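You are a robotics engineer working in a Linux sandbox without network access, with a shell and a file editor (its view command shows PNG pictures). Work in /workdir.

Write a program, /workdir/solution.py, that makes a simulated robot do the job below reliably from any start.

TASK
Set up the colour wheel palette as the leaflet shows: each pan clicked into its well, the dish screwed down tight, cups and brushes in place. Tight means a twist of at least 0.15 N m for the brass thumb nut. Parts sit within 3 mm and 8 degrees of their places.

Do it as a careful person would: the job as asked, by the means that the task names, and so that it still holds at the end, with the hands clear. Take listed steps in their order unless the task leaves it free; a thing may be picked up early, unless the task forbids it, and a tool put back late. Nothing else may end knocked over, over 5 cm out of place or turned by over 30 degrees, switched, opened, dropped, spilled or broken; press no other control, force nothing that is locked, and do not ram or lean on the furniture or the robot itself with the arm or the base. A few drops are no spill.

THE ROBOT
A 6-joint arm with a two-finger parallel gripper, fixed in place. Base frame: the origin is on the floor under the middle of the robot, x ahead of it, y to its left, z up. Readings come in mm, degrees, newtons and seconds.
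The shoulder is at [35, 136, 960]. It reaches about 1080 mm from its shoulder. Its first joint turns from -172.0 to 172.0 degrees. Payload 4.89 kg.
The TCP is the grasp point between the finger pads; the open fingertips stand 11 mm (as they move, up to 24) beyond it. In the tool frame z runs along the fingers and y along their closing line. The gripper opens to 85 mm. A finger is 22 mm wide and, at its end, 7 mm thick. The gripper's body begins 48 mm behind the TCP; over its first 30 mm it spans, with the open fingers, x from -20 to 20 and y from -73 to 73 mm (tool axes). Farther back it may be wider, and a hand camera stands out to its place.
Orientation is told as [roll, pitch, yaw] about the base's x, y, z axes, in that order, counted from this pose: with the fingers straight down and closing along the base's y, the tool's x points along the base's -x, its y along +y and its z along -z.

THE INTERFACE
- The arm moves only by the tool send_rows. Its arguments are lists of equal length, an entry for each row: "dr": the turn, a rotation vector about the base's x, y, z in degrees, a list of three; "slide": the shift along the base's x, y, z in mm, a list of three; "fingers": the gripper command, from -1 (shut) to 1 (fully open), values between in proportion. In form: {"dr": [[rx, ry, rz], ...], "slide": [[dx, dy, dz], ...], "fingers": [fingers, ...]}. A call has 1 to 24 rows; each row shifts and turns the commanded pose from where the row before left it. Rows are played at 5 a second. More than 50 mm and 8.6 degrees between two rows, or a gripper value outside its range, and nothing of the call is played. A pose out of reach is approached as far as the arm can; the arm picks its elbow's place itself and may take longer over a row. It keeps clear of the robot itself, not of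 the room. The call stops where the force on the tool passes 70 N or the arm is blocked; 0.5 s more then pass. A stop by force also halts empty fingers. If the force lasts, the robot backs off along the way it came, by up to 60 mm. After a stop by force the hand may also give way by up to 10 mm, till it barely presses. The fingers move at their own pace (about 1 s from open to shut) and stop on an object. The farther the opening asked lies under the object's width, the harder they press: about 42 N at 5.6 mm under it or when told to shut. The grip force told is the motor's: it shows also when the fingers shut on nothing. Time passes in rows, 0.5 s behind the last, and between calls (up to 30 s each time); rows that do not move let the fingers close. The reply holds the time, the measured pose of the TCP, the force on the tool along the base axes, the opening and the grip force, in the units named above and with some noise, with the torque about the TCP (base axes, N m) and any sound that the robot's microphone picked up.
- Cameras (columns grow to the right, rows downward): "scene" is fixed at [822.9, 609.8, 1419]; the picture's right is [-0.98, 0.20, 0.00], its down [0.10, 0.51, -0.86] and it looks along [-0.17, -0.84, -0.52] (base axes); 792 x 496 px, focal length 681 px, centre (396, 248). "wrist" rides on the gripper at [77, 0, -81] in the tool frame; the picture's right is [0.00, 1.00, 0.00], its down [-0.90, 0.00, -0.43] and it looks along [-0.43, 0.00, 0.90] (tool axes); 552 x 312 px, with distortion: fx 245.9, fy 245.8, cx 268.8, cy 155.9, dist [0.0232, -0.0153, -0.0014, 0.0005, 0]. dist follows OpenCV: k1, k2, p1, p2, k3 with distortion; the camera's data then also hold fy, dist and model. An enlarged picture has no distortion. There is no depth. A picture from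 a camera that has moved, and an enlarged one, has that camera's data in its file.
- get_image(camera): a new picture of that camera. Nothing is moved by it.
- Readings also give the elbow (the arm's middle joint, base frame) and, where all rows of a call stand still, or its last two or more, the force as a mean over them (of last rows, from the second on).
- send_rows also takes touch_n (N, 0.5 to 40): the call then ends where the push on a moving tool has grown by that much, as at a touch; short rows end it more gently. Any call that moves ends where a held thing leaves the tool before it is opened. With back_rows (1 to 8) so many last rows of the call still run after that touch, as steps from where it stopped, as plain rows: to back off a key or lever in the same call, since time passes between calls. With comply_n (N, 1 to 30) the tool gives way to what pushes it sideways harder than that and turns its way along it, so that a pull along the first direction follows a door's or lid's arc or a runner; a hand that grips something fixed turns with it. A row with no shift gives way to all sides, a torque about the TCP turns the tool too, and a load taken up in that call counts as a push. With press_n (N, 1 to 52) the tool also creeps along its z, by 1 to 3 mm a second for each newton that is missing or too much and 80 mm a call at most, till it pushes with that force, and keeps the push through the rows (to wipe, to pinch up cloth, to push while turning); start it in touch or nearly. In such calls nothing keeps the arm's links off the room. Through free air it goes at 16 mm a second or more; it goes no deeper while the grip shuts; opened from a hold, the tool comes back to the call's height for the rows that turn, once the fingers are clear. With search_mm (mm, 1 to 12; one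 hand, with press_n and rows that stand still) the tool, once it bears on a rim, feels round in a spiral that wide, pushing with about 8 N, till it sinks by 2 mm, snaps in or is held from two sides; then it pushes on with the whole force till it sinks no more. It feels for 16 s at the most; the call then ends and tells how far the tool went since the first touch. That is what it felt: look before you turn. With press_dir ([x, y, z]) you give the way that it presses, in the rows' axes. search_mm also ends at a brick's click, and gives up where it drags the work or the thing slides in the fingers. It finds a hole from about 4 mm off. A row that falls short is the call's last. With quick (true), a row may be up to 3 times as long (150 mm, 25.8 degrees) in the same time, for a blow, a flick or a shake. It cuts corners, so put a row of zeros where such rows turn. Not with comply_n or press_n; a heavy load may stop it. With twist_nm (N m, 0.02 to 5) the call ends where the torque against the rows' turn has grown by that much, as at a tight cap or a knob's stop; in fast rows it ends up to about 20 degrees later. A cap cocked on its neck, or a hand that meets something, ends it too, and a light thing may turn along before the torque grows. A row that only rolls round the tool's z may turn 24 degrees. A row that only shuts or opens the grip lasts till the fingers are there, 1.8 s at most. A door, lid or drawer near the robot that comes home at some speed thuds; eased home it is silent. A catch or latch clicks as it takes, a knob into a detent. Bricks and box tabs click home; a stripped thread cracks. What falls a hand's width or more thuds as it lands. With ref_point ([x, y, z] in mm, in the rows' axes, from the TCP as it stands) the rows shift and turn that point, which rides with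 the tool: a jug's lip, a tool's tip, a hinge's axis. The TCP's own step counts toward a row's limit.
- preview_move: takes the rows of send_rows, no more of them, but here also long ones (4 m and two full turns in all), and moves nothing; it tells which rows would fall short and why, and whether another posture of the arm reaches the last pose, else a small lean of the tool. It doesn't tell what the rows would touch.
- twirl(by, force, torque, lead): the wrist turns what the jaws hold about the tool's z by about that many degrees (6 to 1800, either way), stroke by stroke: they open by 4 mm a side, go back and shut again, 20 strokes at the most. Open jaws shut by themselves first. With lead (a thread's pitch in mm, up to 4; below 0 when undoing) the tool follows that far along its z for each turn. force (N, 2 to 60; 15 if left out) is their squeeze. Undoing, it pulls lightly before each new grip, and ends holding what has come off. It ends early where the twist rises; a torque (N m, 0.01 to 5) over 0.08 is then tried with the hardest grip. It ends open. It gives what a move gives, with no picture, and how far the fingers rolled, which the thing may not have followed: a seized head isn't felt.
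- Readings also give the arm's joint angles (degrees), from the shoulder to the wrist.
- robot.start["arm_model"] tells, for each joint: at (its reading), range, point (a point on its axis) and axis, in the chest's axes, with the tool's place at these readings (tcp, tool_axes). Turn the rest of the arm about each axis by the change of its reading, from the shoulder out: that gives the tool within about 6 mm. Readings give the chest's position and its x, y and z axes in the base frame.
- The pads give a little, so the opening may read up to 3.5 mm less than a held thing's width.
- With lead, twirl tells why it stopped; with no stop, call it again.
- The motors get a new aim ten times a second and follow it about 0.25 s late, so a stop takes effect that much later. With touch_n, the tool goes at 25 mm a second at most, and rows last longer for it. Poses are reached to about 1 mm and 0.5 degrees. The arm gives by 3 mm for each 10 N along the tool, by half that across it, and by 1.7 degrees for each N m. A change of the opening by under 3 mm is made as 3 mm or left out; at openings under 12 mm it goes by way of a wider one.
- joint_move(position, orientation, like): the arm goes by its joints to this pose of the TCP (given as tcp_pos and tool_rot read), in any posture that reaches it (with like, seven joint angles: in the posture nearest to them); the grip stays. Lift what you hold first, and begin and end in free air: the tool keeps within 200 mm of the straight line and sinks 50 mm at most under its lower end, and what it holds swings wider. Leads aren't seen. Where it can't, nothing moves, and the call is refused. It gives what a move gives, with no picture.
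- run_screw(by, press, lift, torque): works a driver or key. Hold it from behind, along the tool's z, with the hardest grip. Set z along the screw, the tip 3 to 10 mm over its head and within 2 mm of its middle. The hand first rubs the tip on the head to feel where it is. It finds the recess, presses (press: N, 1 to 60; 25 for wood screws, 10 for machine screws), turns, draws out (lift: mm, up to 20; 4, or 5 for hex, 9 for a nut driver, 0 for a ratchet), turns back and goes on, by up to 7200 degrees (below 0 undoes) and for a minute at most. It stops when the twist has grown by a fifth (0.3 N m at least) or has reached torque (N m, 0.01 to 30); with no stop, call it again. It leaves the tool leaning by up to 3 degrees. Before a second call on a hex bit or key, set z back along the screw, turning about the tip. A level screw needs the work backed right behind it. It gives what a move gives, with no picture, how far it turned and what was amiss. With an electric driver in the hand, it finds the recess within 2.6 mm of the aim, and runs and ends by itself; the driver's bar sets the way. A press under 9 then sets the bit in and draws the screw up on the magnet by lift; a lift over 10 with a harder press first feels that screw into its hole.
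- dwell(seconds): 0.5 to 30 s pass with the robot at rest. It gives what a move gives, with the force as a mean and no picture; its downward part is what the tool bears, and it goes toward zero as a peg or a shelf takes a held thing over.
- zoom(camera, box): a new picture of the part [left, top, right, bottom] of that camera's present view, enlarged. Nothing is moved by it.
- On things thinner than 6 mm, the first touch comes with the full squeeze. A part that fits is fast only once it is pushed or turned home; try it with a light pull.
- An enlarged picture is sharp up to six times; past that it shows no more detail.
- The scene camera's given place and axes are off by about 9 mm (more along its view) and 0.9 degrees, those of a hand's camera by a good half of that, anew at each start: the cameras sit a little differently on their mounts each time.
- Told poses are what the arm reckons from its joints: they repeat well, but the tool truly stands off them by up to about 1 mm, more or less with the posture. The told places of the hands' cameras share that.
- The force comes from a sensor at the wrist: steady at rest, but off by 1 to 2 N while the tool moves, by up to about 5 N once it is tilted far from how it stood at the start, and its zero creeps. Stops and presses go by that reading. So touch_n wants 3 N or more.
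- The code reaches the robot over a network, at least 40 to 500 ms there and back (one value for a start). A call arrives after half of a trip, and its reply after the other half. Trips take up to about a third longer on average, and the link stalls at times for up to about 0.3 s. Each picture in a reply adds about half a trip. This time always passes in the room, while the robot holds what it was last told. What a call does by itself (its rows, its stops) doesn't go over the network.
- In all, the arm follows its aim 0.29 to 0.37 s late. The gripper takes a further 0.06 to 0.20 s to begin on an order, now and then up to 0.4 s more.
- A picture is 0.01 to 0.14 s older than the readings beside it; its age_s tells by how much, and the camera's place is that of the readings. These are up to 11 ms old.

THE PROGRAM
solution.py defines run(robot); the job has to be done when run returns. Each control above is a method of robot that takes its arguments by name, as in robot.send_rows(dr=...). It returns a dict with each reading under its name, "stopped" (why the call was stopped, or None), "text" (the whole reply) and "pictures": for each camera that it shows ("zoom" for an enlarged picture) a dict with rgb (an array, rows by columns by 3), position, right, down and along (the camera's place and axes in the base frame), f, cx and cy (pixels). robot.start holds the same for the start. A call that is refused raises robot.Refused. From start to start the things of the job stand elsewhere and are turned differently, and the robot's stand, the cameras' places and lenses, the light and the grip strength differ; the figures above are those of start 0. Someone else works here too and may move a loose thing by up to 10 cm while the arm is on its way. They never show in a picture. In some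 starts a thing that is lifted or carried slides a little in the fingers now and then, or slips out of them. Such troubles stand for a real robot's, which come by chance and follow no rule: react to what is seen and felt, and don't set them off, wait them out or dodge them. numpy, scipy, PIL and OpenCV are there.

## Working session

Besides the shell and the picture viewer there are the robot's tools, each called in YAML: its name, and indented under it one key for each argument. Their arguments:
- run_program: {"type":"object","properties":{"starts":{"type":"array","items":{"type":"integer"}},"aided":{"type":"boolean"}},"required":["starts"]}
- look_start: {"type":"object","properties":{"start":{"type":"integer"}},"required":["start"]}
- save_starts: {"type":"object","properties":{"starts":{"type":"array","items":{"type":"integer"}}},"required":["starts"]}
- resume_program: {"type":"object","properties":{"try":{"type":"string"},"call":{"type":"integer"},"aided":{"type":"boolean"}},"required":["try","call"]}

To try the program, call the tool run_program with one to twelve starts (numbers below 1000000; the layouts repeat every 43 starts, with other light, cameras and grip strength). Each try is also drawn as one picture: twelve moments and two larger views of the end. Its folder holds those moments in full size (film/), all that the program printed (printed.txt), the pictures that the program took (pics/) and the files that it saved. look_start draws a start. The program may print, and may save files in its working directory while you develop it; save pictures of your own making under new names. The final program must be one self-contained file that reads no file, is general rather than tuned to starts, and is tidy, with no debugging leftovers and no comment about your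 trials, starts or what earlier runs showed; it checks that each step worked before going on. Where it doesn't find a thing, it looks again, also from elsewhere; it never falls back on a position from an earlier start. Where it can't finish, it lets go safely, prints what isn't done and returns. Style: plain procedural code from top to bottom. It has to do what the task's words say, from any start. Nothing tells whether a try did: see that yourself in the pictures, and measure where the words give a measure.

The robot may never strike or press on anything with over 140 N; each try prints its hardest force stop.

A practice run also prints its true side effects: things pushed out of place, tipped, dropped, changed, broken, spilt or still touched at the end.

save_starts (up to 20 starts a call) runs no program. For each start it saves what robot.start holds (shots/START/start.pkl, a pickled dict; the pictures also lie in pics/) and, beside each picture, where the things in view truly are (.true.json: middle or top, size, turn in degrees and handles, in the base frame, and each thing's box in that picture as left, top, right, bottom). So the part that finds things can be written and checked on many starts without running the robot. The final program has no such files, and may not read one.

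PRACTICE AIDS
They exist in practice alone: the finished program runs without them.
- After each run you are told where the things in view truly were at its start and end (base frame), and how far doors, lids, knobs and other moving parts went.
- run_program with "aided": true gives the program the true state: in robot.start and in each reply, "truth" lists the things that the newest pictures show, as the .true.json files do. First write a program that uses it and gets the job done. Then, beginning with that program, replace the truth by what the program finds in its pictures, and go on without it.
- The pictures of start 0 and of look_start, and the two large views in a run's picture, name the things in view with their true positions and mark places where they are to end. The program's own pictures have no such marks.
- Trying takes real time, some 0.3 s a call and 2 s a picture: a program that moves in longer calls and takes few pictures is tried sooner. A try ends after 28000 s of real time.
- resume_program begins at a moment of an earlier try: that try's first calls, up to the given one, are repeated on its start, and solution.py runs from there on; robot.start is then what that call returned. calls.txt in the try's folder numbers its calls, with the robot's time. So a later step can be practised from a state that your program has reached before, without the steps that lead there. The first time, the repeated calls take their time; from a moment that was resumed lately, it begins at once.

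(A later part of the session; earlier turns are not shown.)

```bash
cd /workdir && cat dev/p2.py
```

```text
# ------------------------------------------------------------ seeing things

def thing_at(kind, top, axis):
    """A thing by the middle of its top and the axis that points out of it."""
    return SimpleNamespace(kind=kind, top=np.array(top, float), axis=np.array(axis, float), support=0., doubt=np.inf)


def kind_of(name):
    return name if name in SHAPES else name.split()[-1]


def middle_of(thing):
    return thing.top - thing.axis * SHAPES[thing.kind].height / 2


def turned_over(thing):
    """The thing with its two ends exchanged."""
    return SimpleNamespace(**dict(vars(thing), top=2. * middle_of(thing) - thing.top, axis=-thing.axis))


def shows_ring(thing):
    """Whether the circle on a thing's top can be seen from above."""
    return bool(SHAPES[thing.kind].edge) and (thing.axis[2] > .6 or thing.kind == 'dish')


def spokes_of(axis, number):
    angles = np.linspace(0., 2. * np.pi, number, endpoint=False)
    return np.c_[np.cos(angles), np.sin(angles), 0. * angles] @ swing(UP, axis).T


def polar(view, thing, radii):
    """The colours on 72 spokes round a thing's top, a row for each spoke."""
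    spokes = np.roll(spokes_of(thing.axis, 216), 1, 0)
    strip = sample(view.image, project(view, thing.top + spokes[:, None] * radii[:, None]))
    return strip.reshape(72, 3, -1, 3).mean(1)


def top_edges(view, thing, search):
    """Pixels on the circle that marks the top of a pan, cup or dish."""
    radii = SHAPES[thing.kind].edge + np.arange(-search - 2., search + 2.01, .125)
    strip = polar(view, thing, radii)
    white = strip.min(2) / (strip.min(2).max(1, keepdims=True) + 20.)
    if thing.kind == 'dish':
        strength = gaussian_filter1d(white, 4., axis=1) - gaussian_filter1d(white, 12., axis=1)
    else:
        strength = 8. * gaussian_filter1d(white if thing.kind == 'pan' else -warmth(strip), 2., axis=1, order=1)
    at, height = peaks(strength[:, 16:-16], radii[16:-16])
    return project(view, thing.top + spokes_of(thing.axis, 72) * at[:, None])[height > .012]


def top_misses(view, thing, pixels):
    reach = np.linalg.norm(on_plane(view, pixels, thing.top, thing.axis) - thing.top, axis=1)
    return reach - SHAPES[thing.kind].edge


def brassiness(image):
    """Over 1 for brass, and under 0.85 for wood."""
    red, green, blue = np.moveaxis(np.log(image + 4.), -1, 0)
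    return np.minimum(red - .2, green) - blue


def blobs(view, kind):
    """The outlines of the patches that have the colour of a kind's outside."""
    image = cv2.GaussianBlur(view.image, (0, 0), .8)
    red, green, blue = np.moveaxis(np.log(image + 4.), 2, 0)
    if kind == 'nut':
        mask = brassiness(image) > .72
    elif kind == 'pan':
        white = np.minimum(image.min(2), 255.).astype(np.uint8)
        around = cv2.medianBlur(white, 2 * min(int(view.f / 6.), 125) + 1)
        mask = (white > 1.25 * around + 3.) & (abs(red - blue) < .3)
    elif kind == 'cup':
        mask = np.minimum(blue, green + .25) - red > .45
    elif kind == 'red brush':
        mask = (red - np.maximum(green, blue) > .62) & (green - blue < .35)
    elif kind == 'green brush':
        mask = np.minimum(green - red, green - blue + .15) > .25
    else:
        mask = blue - np.maximum(red, green) > .38
    size = 2 * int(view.f / 250.) + 3
    mask = cv2.morphologyEx(mask.astype(np.uint8), cv2.MORPH_CLOSE, np.ones((size, size)))
    contours = cv2.findContours(mask, cv2.RETR_EXTERNAL, cv2.CHAIN_APPROX_NONE)[0]
    return [c[:, 0].astype(np.float32) for c in contours if cv2.contourArea(c) > 150.]


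def within(view, pixels, margin=1.5):
    return ((pixels > margin) & (pixels < np.array(view.image.shape[1::-1]) - 1. - margin)).all(-1)


def patch_edges(view, thing, search):
    """Pixels round the patch of a thing's colour that lies where the thing is expected."""
    height = SHAPES[thing.kind].height
    spine = project(view, thing.top - np.linspace(.1, .9, 9)[:, None] * height * thing.axis)
    near = (search + 6.) * view.f / np.linalg.norm(thing.top - view.place)
    pixels, best = np.zeros((0, 2)), 0.
    for blob in blobs(view, thing.kind):
        score = sum(np.clip(near + cv2.pointPolygonTest(blob, tuple(p), True), 0., near) for p in spine)
        if score > best:
            pixels, best = blob[within(view, blob)], score
    return pixels[::len(pixels) // 160 + 1]


def face_of(view, thing):
    """The ring (depth, radius) round the end face that a thing shows, as a list of one or none."""
    parts, facing = SHAPES[thing.kind].parts, unit(view.place - middle_of(thing)) @ thing.axis
    return [] if thing.kind in BRUSHES or abs(facing) < .3 else parts[0][:1] if facing > 0. else parts[-1][-1:]


def outline_of(view, thing):
    """Pixels on a thing's expected silhouette and round its end face, with their outward normals."""
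    spokes = spokes_of(thing.axis, 48)
    parts = [part for part in (*SHAPES[thing.kind].parts, face_of(view, thing)) if part]
    hulls = [cv2.convexHull(project(view, np.concatenate([thing.top - depth * thing.axis + radius * spokes
                                                          for depth, radius in part])).astype(np.float32))[:, 0]
             for part in parts]
    pixels, normals = [], []
    for part, hull in zip(parts, hulls):
        sides = np.roll(hull, -1, 0) - hull
        ends = np.cumsum(np.linalg.norm(sides, axis=1))
        along = np.arange(160) * ends[-1] / 160.
        at = np.searchsorted(ends, along)
        tangents = unit(sides[at])
        points = hull[at] + sides[at] - (ends[at] - along)[:, None] * tangents
        inside = np.array([max(cv2.pointPolygonTest(other, tuple(point), True) for other in hulls) for point in points])
        keep = inside > 1. if len(part) == 1 else inside < .5
        pixels.append(points[keep])
        normals.append(tangents[keep, ::-1] * [1., -1.])
    return np.concatenate(pixels), np.concatenate(normals)


def silhouette_edges(view, thing, search):
    """Pixels near the expected outline where a brush's hue ends or, for other things, any colour changes."""
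    points, normals = outline_of(view, thing)
    scale = view.f / np.linalg.norm(middle_of(thing) - view.place)
    offsets, tangents = np.arange(-search - 2., search + 2.01, .125), normals[:, ::-1] * [-1., 1.]
    strip = np.mean([sample(view.image, points[:, None] + scale * (step * tangents[:, None] + normals[:, None] * offsets[:, None]))
                     for step in (-.5, 0., .5)], 0)
    strip, offsets = gaussian_filter1d(strip, 2., axis=1), offsets[16:-16]
    if thing.kind in BRUSHES:
        hue = strip @ HUES[thing.kind]
        inside, outside = hue[:, 6:-26], hue[:, 26:-6]
        strength = -np.gradient(hue, axis=1)[:, 16:-16] * (inside > 0.) * (outside < .3 * inside)
    else:
        slope = np.gradient(np.log(strip + 8.), axis=1)[:, 16:-16]
        strength = 20. * np.linalg.norm(slope - .6 * slope.mean(2, keepdims=True), axis=2)
        shifts = np.stack(np.meshgrid(offsets[::2], offsets[::2]), -1).reshape(-1, 2)
        moved = normals @ shifts[np.hypot(*shifts.T) <= search].T
        votes = np.take_along_axis(np.tanh(np.nan_to_num(strength)), np.rint((moved + search) * 8.).astype(int), 1)
        strength *= np.exp(-(offsets - moved[:, votes.sum(0).argmax(), None]) ** 2)
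    at, height = peaks(strength, offsets)
    return (points + scale * at[:, None] * normals)[height > .25]


def silhouette_misses(view, thing, pixels):
    """How far the pixels' rays pass outside a thing, or outside its end face if that is nearer."""
    sight, parts = rays(view, pixels), SHAPES[thing.kind].parts
    slant = sight @ thing.axis
    along = unit(thing.axis + 1e-6 - slant[:, None] * sight)
    offset = view.place - thing.top
    ahead, aside = along @ offset, abs(np.cross(sight, along) @ offset)
    angles = np.radians(np.arange(0., 181., 5.))
    lean = np.sqrt(np.maximum(1. - slant ** 2, 0.))[:, None] * np.cos(angles)
    reach = ahead[:, None] * np.cos(angles) + aside[:, None] * np.sin(angles)

    def outside(part):
        return (reach - np.max([radius * np.sqrt(1. - lean ** 2) - depth * lean for depth, radius in part], 0)).max(1)

    misses, face = np.min([outside(part) for part in parts], 0), face_of(view, thing)
    rim = outside(face) if face else misses
    return np.where(abs(rim) < abs(misses), rim, misses)


def free_moves(axis):
    """All shifts, and the turns that tilt an axis, as rows of (shift, turn)."""
    return np.r_[np.eye(6)[:3], np.c_[np.zeros((2, 3)), swing(UP, axis).T[:2]]]


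def fit_thing(views, thing, moves, searches=(3., 1.5, 1.), find=None):
    """Fit a thing to pictures by the given moves. Its support is the share of its edge that fits."""
    shape = SHAPES[thing.kind]
    find = find or (top_edges if shape.edge else silhouette_edges)
    miss, slack = (top_misses, shape.slack) if find is top_edges else (silhouette_misses, .8)

    def placed(values):
        change = values @ moves
        return thing_at(thing.kind, thing.top + change[:3], turn(change[3:]) @ thing.axis)

    def misses(values):
        guess = placed(values)
        return np.concatenate([miss(v, guess, e) for v, e in zip(views, edges)] + [.01 * values])

    values = np.zeros(len(moves))
    for search in searches:
        guess = placed(values)
        edges = [find(view, guess, search) for view in views]
        if min(map(len, edges)) < 15:
            return guess
        values = least_squares(misses, values, loss='cauchy', f_scale=search / 4., max_nfev=25, xtol=1e-3).x
    found = placed(values)
    found.support = min(np.exp(-(miss(view, found, pixels) / slack) ** 2).sum()
                        / (72 if find is top_edges else len(outline_of(view, found)[0]))
                        for view, pixels in zip(views, edges))
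    return found


def ellipses(view, kind):
    """Guesses at pans, cups or dishes, from the ellipses of their size in a picture."""
    shape, guesses = SHAPES[kind], []
    tint = -warmth(view.image) if kind == 'cup' else np.log(view.image.min(2) + 20.)
    tint = cv2.GaussianBlur(tint, (0, 0), .6 * max(1., view.f / 600.))
    for limit in np.arange(.1, .7, .08) if kind == 'cup' else np.arange(5.5, 3.6, -.09):
        for contour in cv2.findContours((tint < limit).astype(np.uint8), cv2.RETR_LIST, cv2.CHAIN_APPROX_NONE)[0]:
            if len(contour) < 40 or cv2.contourArea(contour) < .88 * cv2.contourArea(cv2.convexHull(contour)):
                continue
            ray = unit(rays(view, contour[:, 0]).mean(0))
            if ray[2] > -.3:
                continue
            distance = (BOARD_Z + shape.height + 10. - view.place[2]) / ray[2]
            across = swing(UP, -ray)[:, :2]
            flat = (on_plane(view, contour[:, 0], view.place + ray * distance, ray) - view.place) @ across
            middle, sizes, angle = cv2.fitEllipse(flat.astype(np.float32))
            small, large = np.array(sizes) / 2 + .5 * distance / view.f
            if not (.7 < large / shape.edge < 1.4 and small > .35 * large):
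                continue
            top, axis = ray * distance + across @ middle, UP
            if kind != 'dish':
                top *= shape.edge / large
                sideways = across @ level(angle)[:2] * np.sqrt(max(1. - (small / large) ** 2, 0.))
                axis = unit(-ray * small / large + sideways * np.sign(sideways[2]))
            if all(np.linalg.norm(view.place + top - g.top) > .3 * shape.edge for g in guesses):
                guesses.append(thing_at(kind, view.place + top, axis))
    return guesses


def paint_of(view, pan, tolerance):
    """The name of the pan with this paint in a white rim, if there is one."""
    inside = polar(view, pan, np.linspace(3., 11., 9)).reshape(-1, 3)
    ring = polar(view, pan, np.linspace(13.8, 15.3, 7))
    if not np.isfinite(ring).all():
        return None
    white = np.median(ring[np.arange(len(ring)), ring.min(2).argmax(1)], axis=0) + .1
    paint = np.median(inside, axis=0)
    errors = np.linalg.norm(np.array(list(PAINTS.values())) - paint / white, axis=1)
    even = np.percentile(abs(inside - paint).max(1), 70) < .2 * white[1]
    if errors.min() < tolerance and abs(warmth(white)) < .35 and even:
        return list(PAINTS)[errors.argmin()]
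    return None


def name_of(view, thing, tolerance):
    """What the top of a pan, cup or dish shows it to be. None if it shows no paint, or no cup's pale inside."""
    if thing.kind == 'pan':
        return paint_of(view, thing, tolerance)
    inside = np.nan_to_num(warmth(polar(view, thing, np.linspace(3., 17., 8))))
    return None if thing.kind == 'cup' and not -.5 < np.median(inside) < .3 else thing.kind


def nut_guess(view, blob):
    """The nut, if this patch of brass can be it and has no pan's white rim."""
    flat = on_plane(view, blob, UP * (BOARD_Z + 18.))
    sight = flat.mean(0) - view.place
    scale = view.f / (sight @ view.axes[:, 2])
    if not 400. < cv2.contourArea(flat[:, :2].astype(np.float32)) * -unit(sight)[2] < 1400.:
        return None
    outside = cv2.fillPoly(np.ones(view.image.shape[:2], np.uint8), [blob.astype(np.int32)], 0)
    if np.percentile(brassiness(view.image[outside == 0]), 75) < .92:
        return None
    away = cv2.distanceTransform(outside, cv2.DIST_L2, 3) / scale
    white = view.image.min(2)
    if np.percentile(white[(away > 0.) & (away < 1.5)], 70) > 1.15 * np.percentile(white[(away > 3.) & (away < 6.)], 70):
        return None
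    return thing_at('nut', flat.mean(0) + UP * 9., UP)


def brush_guess(view, blob, kind):
    """A lying brush, if this patch can be its handle and ferrule and bristles follow at one end."""
    flat = on_plane(view, blob, UP * (BOARD_Z + 12.))
    axis = np.linalg.svd(flat - flat.mean(0), full_matrices=False)[2][0]
    along, across = flat @ axis, flat @ np.cross(UP, axis)
    if not (80. < np.ptp(along) < 130. and np.ptp(across) < 24.):
        return None
    middle = flat.mean(0) + axis * ((along.min() + along.max()) / 2 - along.mean())
    for way in (axis, -axis):
        beyond = np.array([[8., 12., 16., 20., 24.], [30., 31.5, 33., 34.5, 36.]]) + 50.
        points = middle + beyond[..., None] * way * np.ptp(along) / 100.
        ferrule, bristles = np.median(redness(sample(view.image, project(view, points))), axis=1)
        if bristles > .33 and bristles - ferrule > .18:
            return thing_at(kind, middle + 50. * way, way)
    return None


def on_station(thing):
    """Whether a thing can really be there, and isn't a print on the leaflet."""
    middle = to_kit(middle_of(thing), station)
    return (TABLE_Z - 15. < middle[2] < HOLDER_Z + 35. and box_distance(middle, TABLE) < 0.
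            and leaflet_distance(to_kit(thing.top, station)) > -6.)


def whole_blobs(view, kind):
    """The patches that lie wholly in a picture and below the camera."""
    return [blob for blob in blobs(view, kind) if within(view, blob).all() and rays(view, blob)[:, 2].max() < -.3]


def spot(view, kind):
    """The things of a kind in a picture, as (name, thing); a cup has no name of its own."""
    found = []
    if not SHAPES[kind].edge:
        for blob in whole_blobs(view, kind):
            found.append((kind, nut_guess(view, blob) if kind == 'nut' else brush_guess(view, blob, kind)))
        return [(name, thing) for name, thing in found if thing and on_station(thing)]
    for guess in ellipses(view, kind):
        if not (on_station(guess) and name_of(view, guess, .3)):
            continue
        thing = fit_thing([view], guess, free_moves(guess.axis), (8., 4., 2., 1.5) if kind == 'dish' else (2., 1.))
        name = name_of(view, thing, .2)
        if name and thing.support > (.65 if kind == 'pan' else .5) and on_station(thing):
            found.append((name, thing))
    return sorted(found, key=lambda pair: -pair[1].support)
```

```bash
cd /workdir && cat dev/p3.py
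```

```text
# -------------------------------------------------------- room for the hand

def hand_balls(opening):
    """Balls (x, y, z, radius) in the tool frame that fill the hand."""
    tip, half = fingertip(opening), opening / 2
    finger = [(x, half + y, tip, 0.) for x in (-11., -4., 4., 11.) for y in (0., 7.)]
    finger += [(x, half + 3.7, tip - back, 3.7) for x in (-7.3, 0., 7.3) for back in (3.7, 10., 17.)]
    finger += [(x, half + 8., tip - back, 7.) for x in (-6., 6.) for back in (26., 36.)]
    finger += [(0., half + 18., tip - 48., 13.5), (0., half + 22., tip - 62., 13.5),
               (0., 43. + opening / 8.5, -68., 20.), (0., 18., -68., 20.)]
    body = [(0., 0., z, 43.) for z in (-110., -150., -190.)] + [(0., 0., -WRIST_TO_TCP, 62.)]
    body += [(0., 0., tip - back, 7.) for back in (34., 48., 62.)]
    body += [(83., 0., -94., 26.), (58., 0., -112., 14.), (-55., 0., -95., 22.), (-55., 0., -122., 22.)]
    return np.r_[finger, np.array(finger) * [1., -1., 1., 1.], body]


def skin(thing):
    """Points on a thing's edges and along its axis, as balls of no size."""
    shape = SHAPES[thing.kind]
    rings = [ring for part in shape.parts for ring in part]
    rings += [(depth, 0.) for depth in np.linspace(-shape.above, shape.height, 6)]
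    points = [thing.top - depth * thing.axis + radius * spokes_of(thing.axis, 16) for depth, radius in rings]
    return np.pad(np.concatenate(points), ((0, 0), (0, 1)))


def obstacles(without=None):
    """The stud, the known things and the tall ones that may still be there, as (top, axis, radius, height)."""
    found = [(from_kit([*STUD, STUD_Z]), UP, 4., STUD_Z - BLOCK_Z)]
    for name, thing in [*things.items(), *unsure.items()]:
        shape = SHAPES[thing.kind]
        if name != without:
            found.append((thing.top + shape.above * thing.axis, thing.axis, shape.radius, shape.height + shape.above))
    return found


def room(poses, balls, cylinders):
    """The least distance, over the poses, of balls that ride with the tool from each obstacle.

    The first three are the table, the board and the block."""
    points = np.array([place + balls[:, :3] @ axes.T for place, axes in poses])
    fixed, local, z = to_kit(points, station), to_kit(points), points[..., 2]
    boxes = [(fixed, BOARD, BOARD_Z), (local, BLOCK, BLOCK_Z), (local, HOLDER, HOLDER_Z)]
    boxes += [(fixed, bar, RACK_Z) for bar in RACK]
    apart = [z - TABLE_Z] + [corner_distance(box_distance(p, box), z - top) for p, box, top in boxes]
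    apart += [leaflet_distance(fixed), wall_distance(fixed)]
    for top, axis, radius, height in cylinders:
        above = (points - top) @ axis
        aside = np.linalg.norm(points - top - above[..., None] * axis, axis=-1)
        apart.append(corner_distance(aside - radius, np.maximum(above, -above - height)))
    return (np.array(apart) - balls[:, 3]).min((1, 2))


def crowding(apart):
    """A cost for the room that a pose leaves; endless where the hand would touch."""
    if apart.min() < .8:
        return np.inf
    return (np.maximum(2.5 - apart[:3], 0.) ** 2).sum() + .3 * (np.maximum(10. - apart[3:], 0.) ** 2).sum()


def effort(axes):
    """A cost for turning the hand from where it is to these axes."""
    return np.degrees(np.arccos(np.clip((np.sum(axes * hand_pose()[1]) - 1.) / 2, -1., 1.))) / 50.


def plan_route(*goal):
    """Poses on a way to a tool pose that clears everything: up, across and down, nearer the shoulder if need be."""
    balls = hand_balls(arm.reading['width'])
    if arm.load is not None:
        balls = np.r_[balls, skin(arm.load)]
    now, cylinders, route, most = hand_pose(), obstacles(), None, 0.

    def raised(pose, lift, pull):
        place, axes = pose
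        lowest = (balls[:, :3] @ axes[2] - balls[:, 3]).min()
        inward = unit((arm.shoulder - place) * [1., 1., 0.])
        return np.r_[place[:2], max(place[2], CLEAR_Z + lift - lowest)] + pull * inward, axes

    for pull in (0., 80., 160., -80.):
        for lift in np.arange(0., 200., 28. if pull else 14.):
            stops = [raised(now, lift, pull), raised(goal, lift, pull)]
            if pull:
                stops = [raised(now, lift / 2, 0.), *stops, raised(goal, lift / 2, 0.)]
            poses = [pose for leg in zip(stops, stops[1:]) for pose in path_between(*leg, 15.)]
            links = min(min(p.room - 5., ARM_REACH + 15. - p.stretch) for p in (posture(*pose) for pose in poses))
            spare = min(links, room(poses, balls, cylinders).min(), 10.) if links > most else links
            if spare > most + .5:
                route, most = [now, *stops, goal], spare
            if most >= 9.:
                break
        if most > 4.:
            break
    arm.spare = most, pull  #dbg
    return route


def cheapest(choices, extra_cost):
    """The choice (cost, place, axes, ...) with a clear way that costs least with its extra cost, if there is one."""
    best, least = None, np.inf
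    for choice in sorted(choices, key=lambda c: c[0]):
        if choice[0] >= least:
            break
        total = choice[0] + extra_cost(*choice[1:])
        if total < least and plan_route(*choice[1:3]):
            best, least = choice[1:], total
    return best


def travel(place, axes, rest=0):
    """Go to a pose over everything that stands between."""
    route, step = plan_route(place, axes), 45. if arm.load is None else 30.
    if arm.spare[0] < 9. or arm.spare[1]: dbg('travel room', np.round(arm.spare, 1))  #dbg
    if route is None:
        raise Trouble('there is no clear way')
    poses = route[:1]
    for start, end in zip(route, route[1:]):
        if np.linalg.norm(end[0] - start[0]) > .01 or not np.allclose(start[1], end[1]):
            poses += path_between(start, end, step)[1:]
    stopped = follow(poses, max(rest, len(poses) == 1))
    if arm.load is not None:
        check_hold()
    if stopped and np.linalg.norm(hand_pose()[0] - place) > 5.:
        raise Trouble(stopped)


# ----------------------------------------------------------------- looking

def off_sight(view, point, others):
    """How far other points lie from the line of sight to a point."""
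    return np.linalg.norm(np.cross(others - view.place, unit(point - view.place)), axis=-1)


def note(view):
    """Enter what a picture shows into the list of things. Cups are alike, so a new one is only numbered."""
    seen = [pair for kind in SHAPES for pair in spot(view, kind)]
    pans = [thing for _, thing in seen if thing.kind == 'pan'] + [t for t in things.values() if t.kind == 'pan']
    for name, thing in seen:
        mistakes = (pans if name == 'nut' else []) + ([load_pose()] if arm.load else [])
        if any(off_sight(view, thing.top, other.top) < 14. for other in mistakes):
            continue
        if name == 'cup':
            known = [cup for cup in things if things[cup].kind == 'cup' and gap(things[cup].top, thing.top) < 30.]
            name = known[0] if known else f'{next(numbers)} cup'
        sight, old = thing.top - view.place, things.get(name)
        if name in done or name == arm.load_name or name in BRUSHES and old and old.axis[2] > .9:
            continue
        thing.doubt = np.linalg.norm(sight) ** 3 / sight[2] ** 2 / view.f
        moved = old is not None and gap(old.top, thing.top) > 20.
        if moved and any(n == name and gap(old.top, t.top) < 20. for n, t in seen):
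            continue
        if old is None or thing.doubt < old.doubt or (moved and unit(sight)[2] < -.7):
            if old is None or gap(old.top, thing.top) > 20.: dbg('note', name, to_kit(thing.top).round(), round(thing.support, 2), old and to_kit(old.top).round())  #dbg
            things[name] = thing


def toppled(view, kind):
    """Guesses at toppled pans or cups: patches of their outer colour that nothing known accounts for."""
    shape, (place, axes), guesses = SHAPES[kind], hand_pose(), []
    hand = hand_balls(arm.reading['width'])
    for blob in whole_blobs(view, kind):
        for floor in (BLOCK_Z, BOARD_Z, TABLE_Z):
            flat = on_plane(view, cv2.convexHull(blob)[:, 0], UP * (floor + (shape.radius + shape.height / 2) / 2))
            middle = (flat.min(0) + flat.max(0)) / 2
            if floor_under(middle) >= floor:
                break
        area = cv2.contourArea(flat[:, :2].astype(np.float32)) * unit(view.place - middle)[2]
        guess = thing_at(kind, middle - UP * shape.height / 2, -UP)
        on_hand = (off_sight(view, middle, place + hand[:, :3] @ axes.T) < hand[:, 3] + 4.)[hand[:, 2] > -70.].any()
        known = any(off_sight(view, middle, middle_of(t)) < SHAPES[t.kind].radius + 4. for t in things.values())
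        if .3 < area / (2. * shape.radius * shape.height) < 2.4 and on_station(guess) and not (on_hand or known):
            guesses.append(guess)
    return guesses


def is_known(name):
    """Whether a thing has been seen. A cup that is wanted gets the place of a numbered one."""
    spare = [cup for cup in things if cup not in HOMES]
    if name in CUPS and name not in things and spare:
        things[name] = things.pop(min(spare, key=lambda cup: gap(things[cup].top, from_kit(HOMES[name]))))
    return name in things


def tiles():
    """The wrist camera's view in four overlapping enlargements, and whole."""
    size = wrist_camera(*hand_pose()).size
    return [snap(pixel=size * [u, v], zoom=1.7) for v in (0., 1.) for u in (0., 1.)] + [snap()]


def look_from(x, y, z, heading=0., tilt=0., frame=kit):
    """Bring the wrist camera as near to a place of the kit's frame as the arm reaches."""
    axes, eye = hand_axes(frame.yaw + 90. + heading, tilt), from_kit([x, y, z], frame)
    outward = unit((eye - arm.shoulder) * [1., 1., 0.])
    for back in sorted(np.arange(-200., 300., 10.), key=abs):
        place = eye - back * outward - axes @ CAMERA_PLACE
        roomy = reachable(place, axes) and room([(place, axes)], hand_balls(85.), obstacles()).min() > 20.
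        if roomy and plan_route(place, axes):
            travel(place, axes, rest=2)
            return True
    return False


def find_block(calibrate=False):
    """Find where the block stands; on request look at it from all round to calibrate the wrist camera."""
    for x, y in ((0., -70.), (0., -160.), (120., -100.), (-120., -100.)):
        if not look_from(x, y, 1010., 0., -15.):
            continue
        whole = snap()
        if calibrate:
            balance_colours(whole)
        if not match_block(whole):
            continue
        views = tiles()[:4]
        if calibrate:
            for eye in ((20., -80., 930., 0., 0.), (-110., -30., 950., -80., 0.), (-60., 60., 960., -130., -5.),
                        (60., 60., 960., 160., 0.), (110., -30., 950., 80., 0.)):
                views += tiles()[:4] if look_from(*eye) else []
        before = SimpleNamespace(**vars(kit))
        if fit_block(views, calibrate):
            for name in done:
                things[name] = at_home(name)
            return [corrected(view.told, arm.correction) for view in views]
    raise Trouble('the block is not to be found')


def at_home(name):
    thing = thing_at(kind_of(name), from_kit(HOMES[name]), UP)
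    thing.doubt = 0.
    return thing


def scan(near=None):
    """Look over the table from place to place, first round a point if one is given, and yield each one's views."""
    eyes = [(280., 40., 0.), (290., -200., 0.), (0., 40., 0.), (-300., 70., 0.), (-280., -130., 0.),
            (-280., -330., 0.), (0., -310., 0.)]
    eyes += [(x, y, h) for h, y in ((170., 170.), (170., -120.)) for x in (-400., -150., 100., 350.)]
    eyes += [(x, y, h) for y in (-280., -40., 150.) for x, h in ((-420., -60.), (-380., 90.), (400., -90.), (200., 70.))]
    if near is not None:
        local = to_kit(near, station)
        eyes = [(*(local - 70. * level(90. + h))[:2], h) for h in (0., 120., -120.)] + sorted(
            eyes, key=lambda eye: gap(eye[:2] + 80. * level(90. + eye[2])[:2], local))
    for x, y, heading in eyes:
        views = tiles() if look_from(x, y, 1000., heading, frame=station) else []
        for view in views:
            note(view)
        yield views


def view_of(thing, earlier=(), facing=None):
    """Go where the wrist camera sees a thing well, and from another side than the earlier views did."""
    shape, middle = SHAPES[thing.kind], middle_of(thing)
    distance = 165. + 1.2 * max(shape.radius, shape.above)
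    if facing is None:
        facing = unit(thing.axis + UP) if shows_ring(thing) else UP
    balls, cylinders, choices = hand_balls(arm.reading['width']), obstacles(), []
    for heading in np.arange(0., 360., 20.) + bearing(-hand_pose()[1][:, 0]):
        for tilt in range(-45, 50, 10):
            axes = hand_axes(heading, tilt + 5.)
            sight = axes @ [-.29, 0., .957]
            cost = effort(axes) + abs(angle_between(-sight, facing) - 17.) / 8.
            if thing.kind in BRUSHES:
                cost = effort(axes) + 12. * abs(sight @ thing.axis) + abs(tilt) / 15. + 4. * abs(axes[:, 1] @ thing.axis)
            for view in earlier:
                apart = np.cross(sight - unit(middle - view.place), thing.axis if thing.kind in BRUSHES else sight)
                cost += 30. * max(.55 - np.linalg.norm(apart), 0.)
            for further in (0., 50.):
                choices.append((cost + further / 25., middle - (distance + further) * sight - axes @ CAMERA_PLACE, axes))

    def hindrance(place, axes):
        if not reachable(place, axes) or room([(place, axes)], balls, cylinders).min() < 20.:
            return np.inf
        eye = place + axes @ CAMERA_PLACE
        line = np.linspace(middle + unit(eye - middle) * 12., eye, 30) + thing.axis * shape.height * .4 * shows_ring(thing)
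        others = [c for c in cylinders if np.linalg.norm(c[0] - shape.above * thing.axis - thing.top) > 1.]
        return .3 * max(12. - room([(np.zeros(3), np.eye(3))], np.pad(line, ((0, 0), (0, 1))), others)[2:].min(), 0.)

    pose = cheapest(choices, hindrance)
    if pose is None:
        raise Trouble('it can\'t be seen from anywhere in reach')
    travel(*pose, rest=2)


def close_up(thing):
    shape = SHAPES[thing.kind]
    return snap(middle_of(thing), 2. * shape.radius + shape.height * .6 + 2. * shape.above + 22.)


def standing(view, thing):
    """The thing as it stands upright on the flat surface under it, if that is what a picture shows."""
    shape = SHAPES[thing.kind]
    upright = fit_thing([view], thing_at(thing.kind, thing.top, UP), np.eye(6)[:3])
    floor = floor_under(upright.top)
    if thing.kind != 'dish' and any(gap(to_kit(upright.top), HOMES[n]) < 4. for n in HOMES if kind_of(n) == thing.kind):
        floor = WELL_Z
    overhangs = abs(box_distance(to_kit(upright.top, station), BOARD)) < shape.radius
    dbg('  standing', round(thing.support, 2), round(upright.support, 2), 'dz', round(upright.top[2] - floor - shape.height, 1), 'tilt', round(angle_between(thing.axis, UP)))  #dbg
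    if upright.support < max(.93 * thing.support, .6) or abs(upright.top[2] - floor - shape.height) > 3. or overhangs:
        return None
    upright.top = on_plane(view, project(view, upright.top), UP * (floor + shape.height))
    return upright


def fit_from_two(views, thing):
    """The best fit of a thing to two pictures, whichever way it leans."""
    shape, axes = SHAPES[thing.kind], [thing.axis]
    rough, fine, pivot = patch_edges, silhouette_edges, shape.height / 2
    searches = (8., 4.) if shape.edge else (24., 8., 4.)
    if shows_ring(thing):
        axes += [UP, turn(180. * unit(thing.top - views[0].place)) @ thing.axis]
        rough, fine, pivot = top_edges, top_edges, 0.
    elif shape.edge:
        axes += [UP] + [turn(tilt * level(heading)) @ UP for tilt in (45., 90.) for heading in range(0, 360, 40)]
        rough = silhouette_edges
    elif thing.kind == 'nut':
        axes += [UP, -UP] + [turn(75. * level(heading)) @ UP for heading in range(0, 360, 60)]
    starts = [thing_at(thing.kind, thing.top + pivot * (axis - thing.axis), axis) for axis in axes]
    starts = [fit_thing(views, start, free_moves(start.axis), searches, rough) for start in starts]
    fits = [fit_thing(views, start, free_moves(start.axis), (2., 1.), fine) for start in starts]
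    dbg('  two', [round(f.support, 2) for f in fits])  #dbg
    best = max(fits, key=lambda fit: fit.support)
    if best.axis[2] < .9 or fine is silhouette_edges:
        best.top[2] -= min(room([(np.zeros(3), np.eye(3))], skin(best), [])[:2].min(), 0.)
    return best


def across(view):
    """The shifts square to a camera's sight, as rows of (shift, turn)."""
    return np.pad(view.axes.T[:2], ((0, 0), (0, 3)))


def tell_ends(thing):
    """A toppled pan or cup with its top at the end that has the ring. None if it is upright after all."""
    if thing.axis @ (3. * UP + unit(arm.shoulder - thing.top)) < 0.:
        thing = turned_over(thing)
    view_of(thing, facing=unit(thing.axis + .8 * UP))
    view = close_up(thing)
    ring = fit_thing([view], thing, across(view), (3., 1.5, 1.))
    dbg('  ends', round(ring.support, 2), (ring.top - thing.top).round(1), name_of(view, ring, .4))  #dbg
    thing = thing if name_of(view, ring, .4) else turned_over(thing)
    return None if thing.axis[2] > .9 else thing


def measure(name, again=True):
    """Measure a thing from close by where it was last seen. None if it isn't there."""
    kind = kind_of(name)
    view_of(things[name])
    expected = things[name]
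    note(snap(zoom=1.3))
    thing = things[name]
    if gap(thing.top, expected.top) > 25.:
        view_of(thing)
    views = [close_up(thing)]
    if shows_ring(thing):
        seen = [t for n, t in spot(views[0], kind) if n in (name, 'cup') and gap(t.top, thing.top) < 30.]
        thing = seen[0] if seen else fit_thing(views, thing, free_moves(thing.axis), (6., 3., 1.5, 1.))
        if thing.support < .4 or name_of(views[0], thing, .25) not in (name, 'cup'):
            return None
        upright = standing(views[0], thing)
        if upright:
            return upright
    elif kind != 'pan' and len(patch_edges(views[0], thing, 8.)) == 0:
        return None
    fits, least = [], .22 if kind in BRUSHES else .35 if shows_ring(thing) else .5
    while len(views) < 3 and not any(fit.support > least + (.16 if thing.axis[2] > .6 else .3) for fit in fits):
        if fits and fits[0].support < .6 * least:
            break
        view_of(thing, views)
        views.append(close_up(thing))
        fits += [fit_from_two([view, views[-1]], thing) for view in views[:-1]]
    found = max(fits, key=lambda fit: fit.support)
    if found.support < least:
        return None
    if kind in BRUSHES and angle_between(found.axis, thing.axis) > 20. and again:
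        things[name] = found
        return measure(name, again=False)
    return tell_ends(found) if SHAPES[kind].edge and not shows_ring(thing) else found


def leads(name):
    """Note one place after another where a thing may be: where it was last, and where a search shows it."""
    last, ruled_out = things[name].top if is_known(name) else None, []
    if last is not None:
        yield
    for views in scan(last):
        if is_known(name):
            yield
        elif kind_of(name) in ('pan', 'cup'):
            guesses = [guess for view in views for guess in toppled(view, kind_of(name))]
            dbg('toppled?', [to_kit(g.top).round() for g in guesses])  #dbg
            for guess in sorted(guesses, key=lambda guess: gap(guess.top, kit.origin if last is None else last)):
                if all(gap(guess.top, place) > 25. for place in ruled_out):
                    ruled_out.append(guess.top)
                    things[name] = guess
                    yield


def inspect(name):
    """Find a thing, from elsewhere if it isn't where it was, and measure how it lies."""
    for _ in leads(name):
        thing = measure(name)
        if thing:
            thing.doubt = 0.
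            things[name] = thing
            unsure.pop(name, None)
            dbg('inspect', name, to_kit(thing.top).round(1), 'tilt', round(angle_between(thing.axis, UP)), 'sup', round(thing.support, 2))  #dbg
            return thing
        dbg('not there', name)  #dbg
        thing = things.pop(name)
        if thing.top[2] > CLEAR_Z:
            unsure[name] = thing
    raise Trouble('it is not to be found')
```

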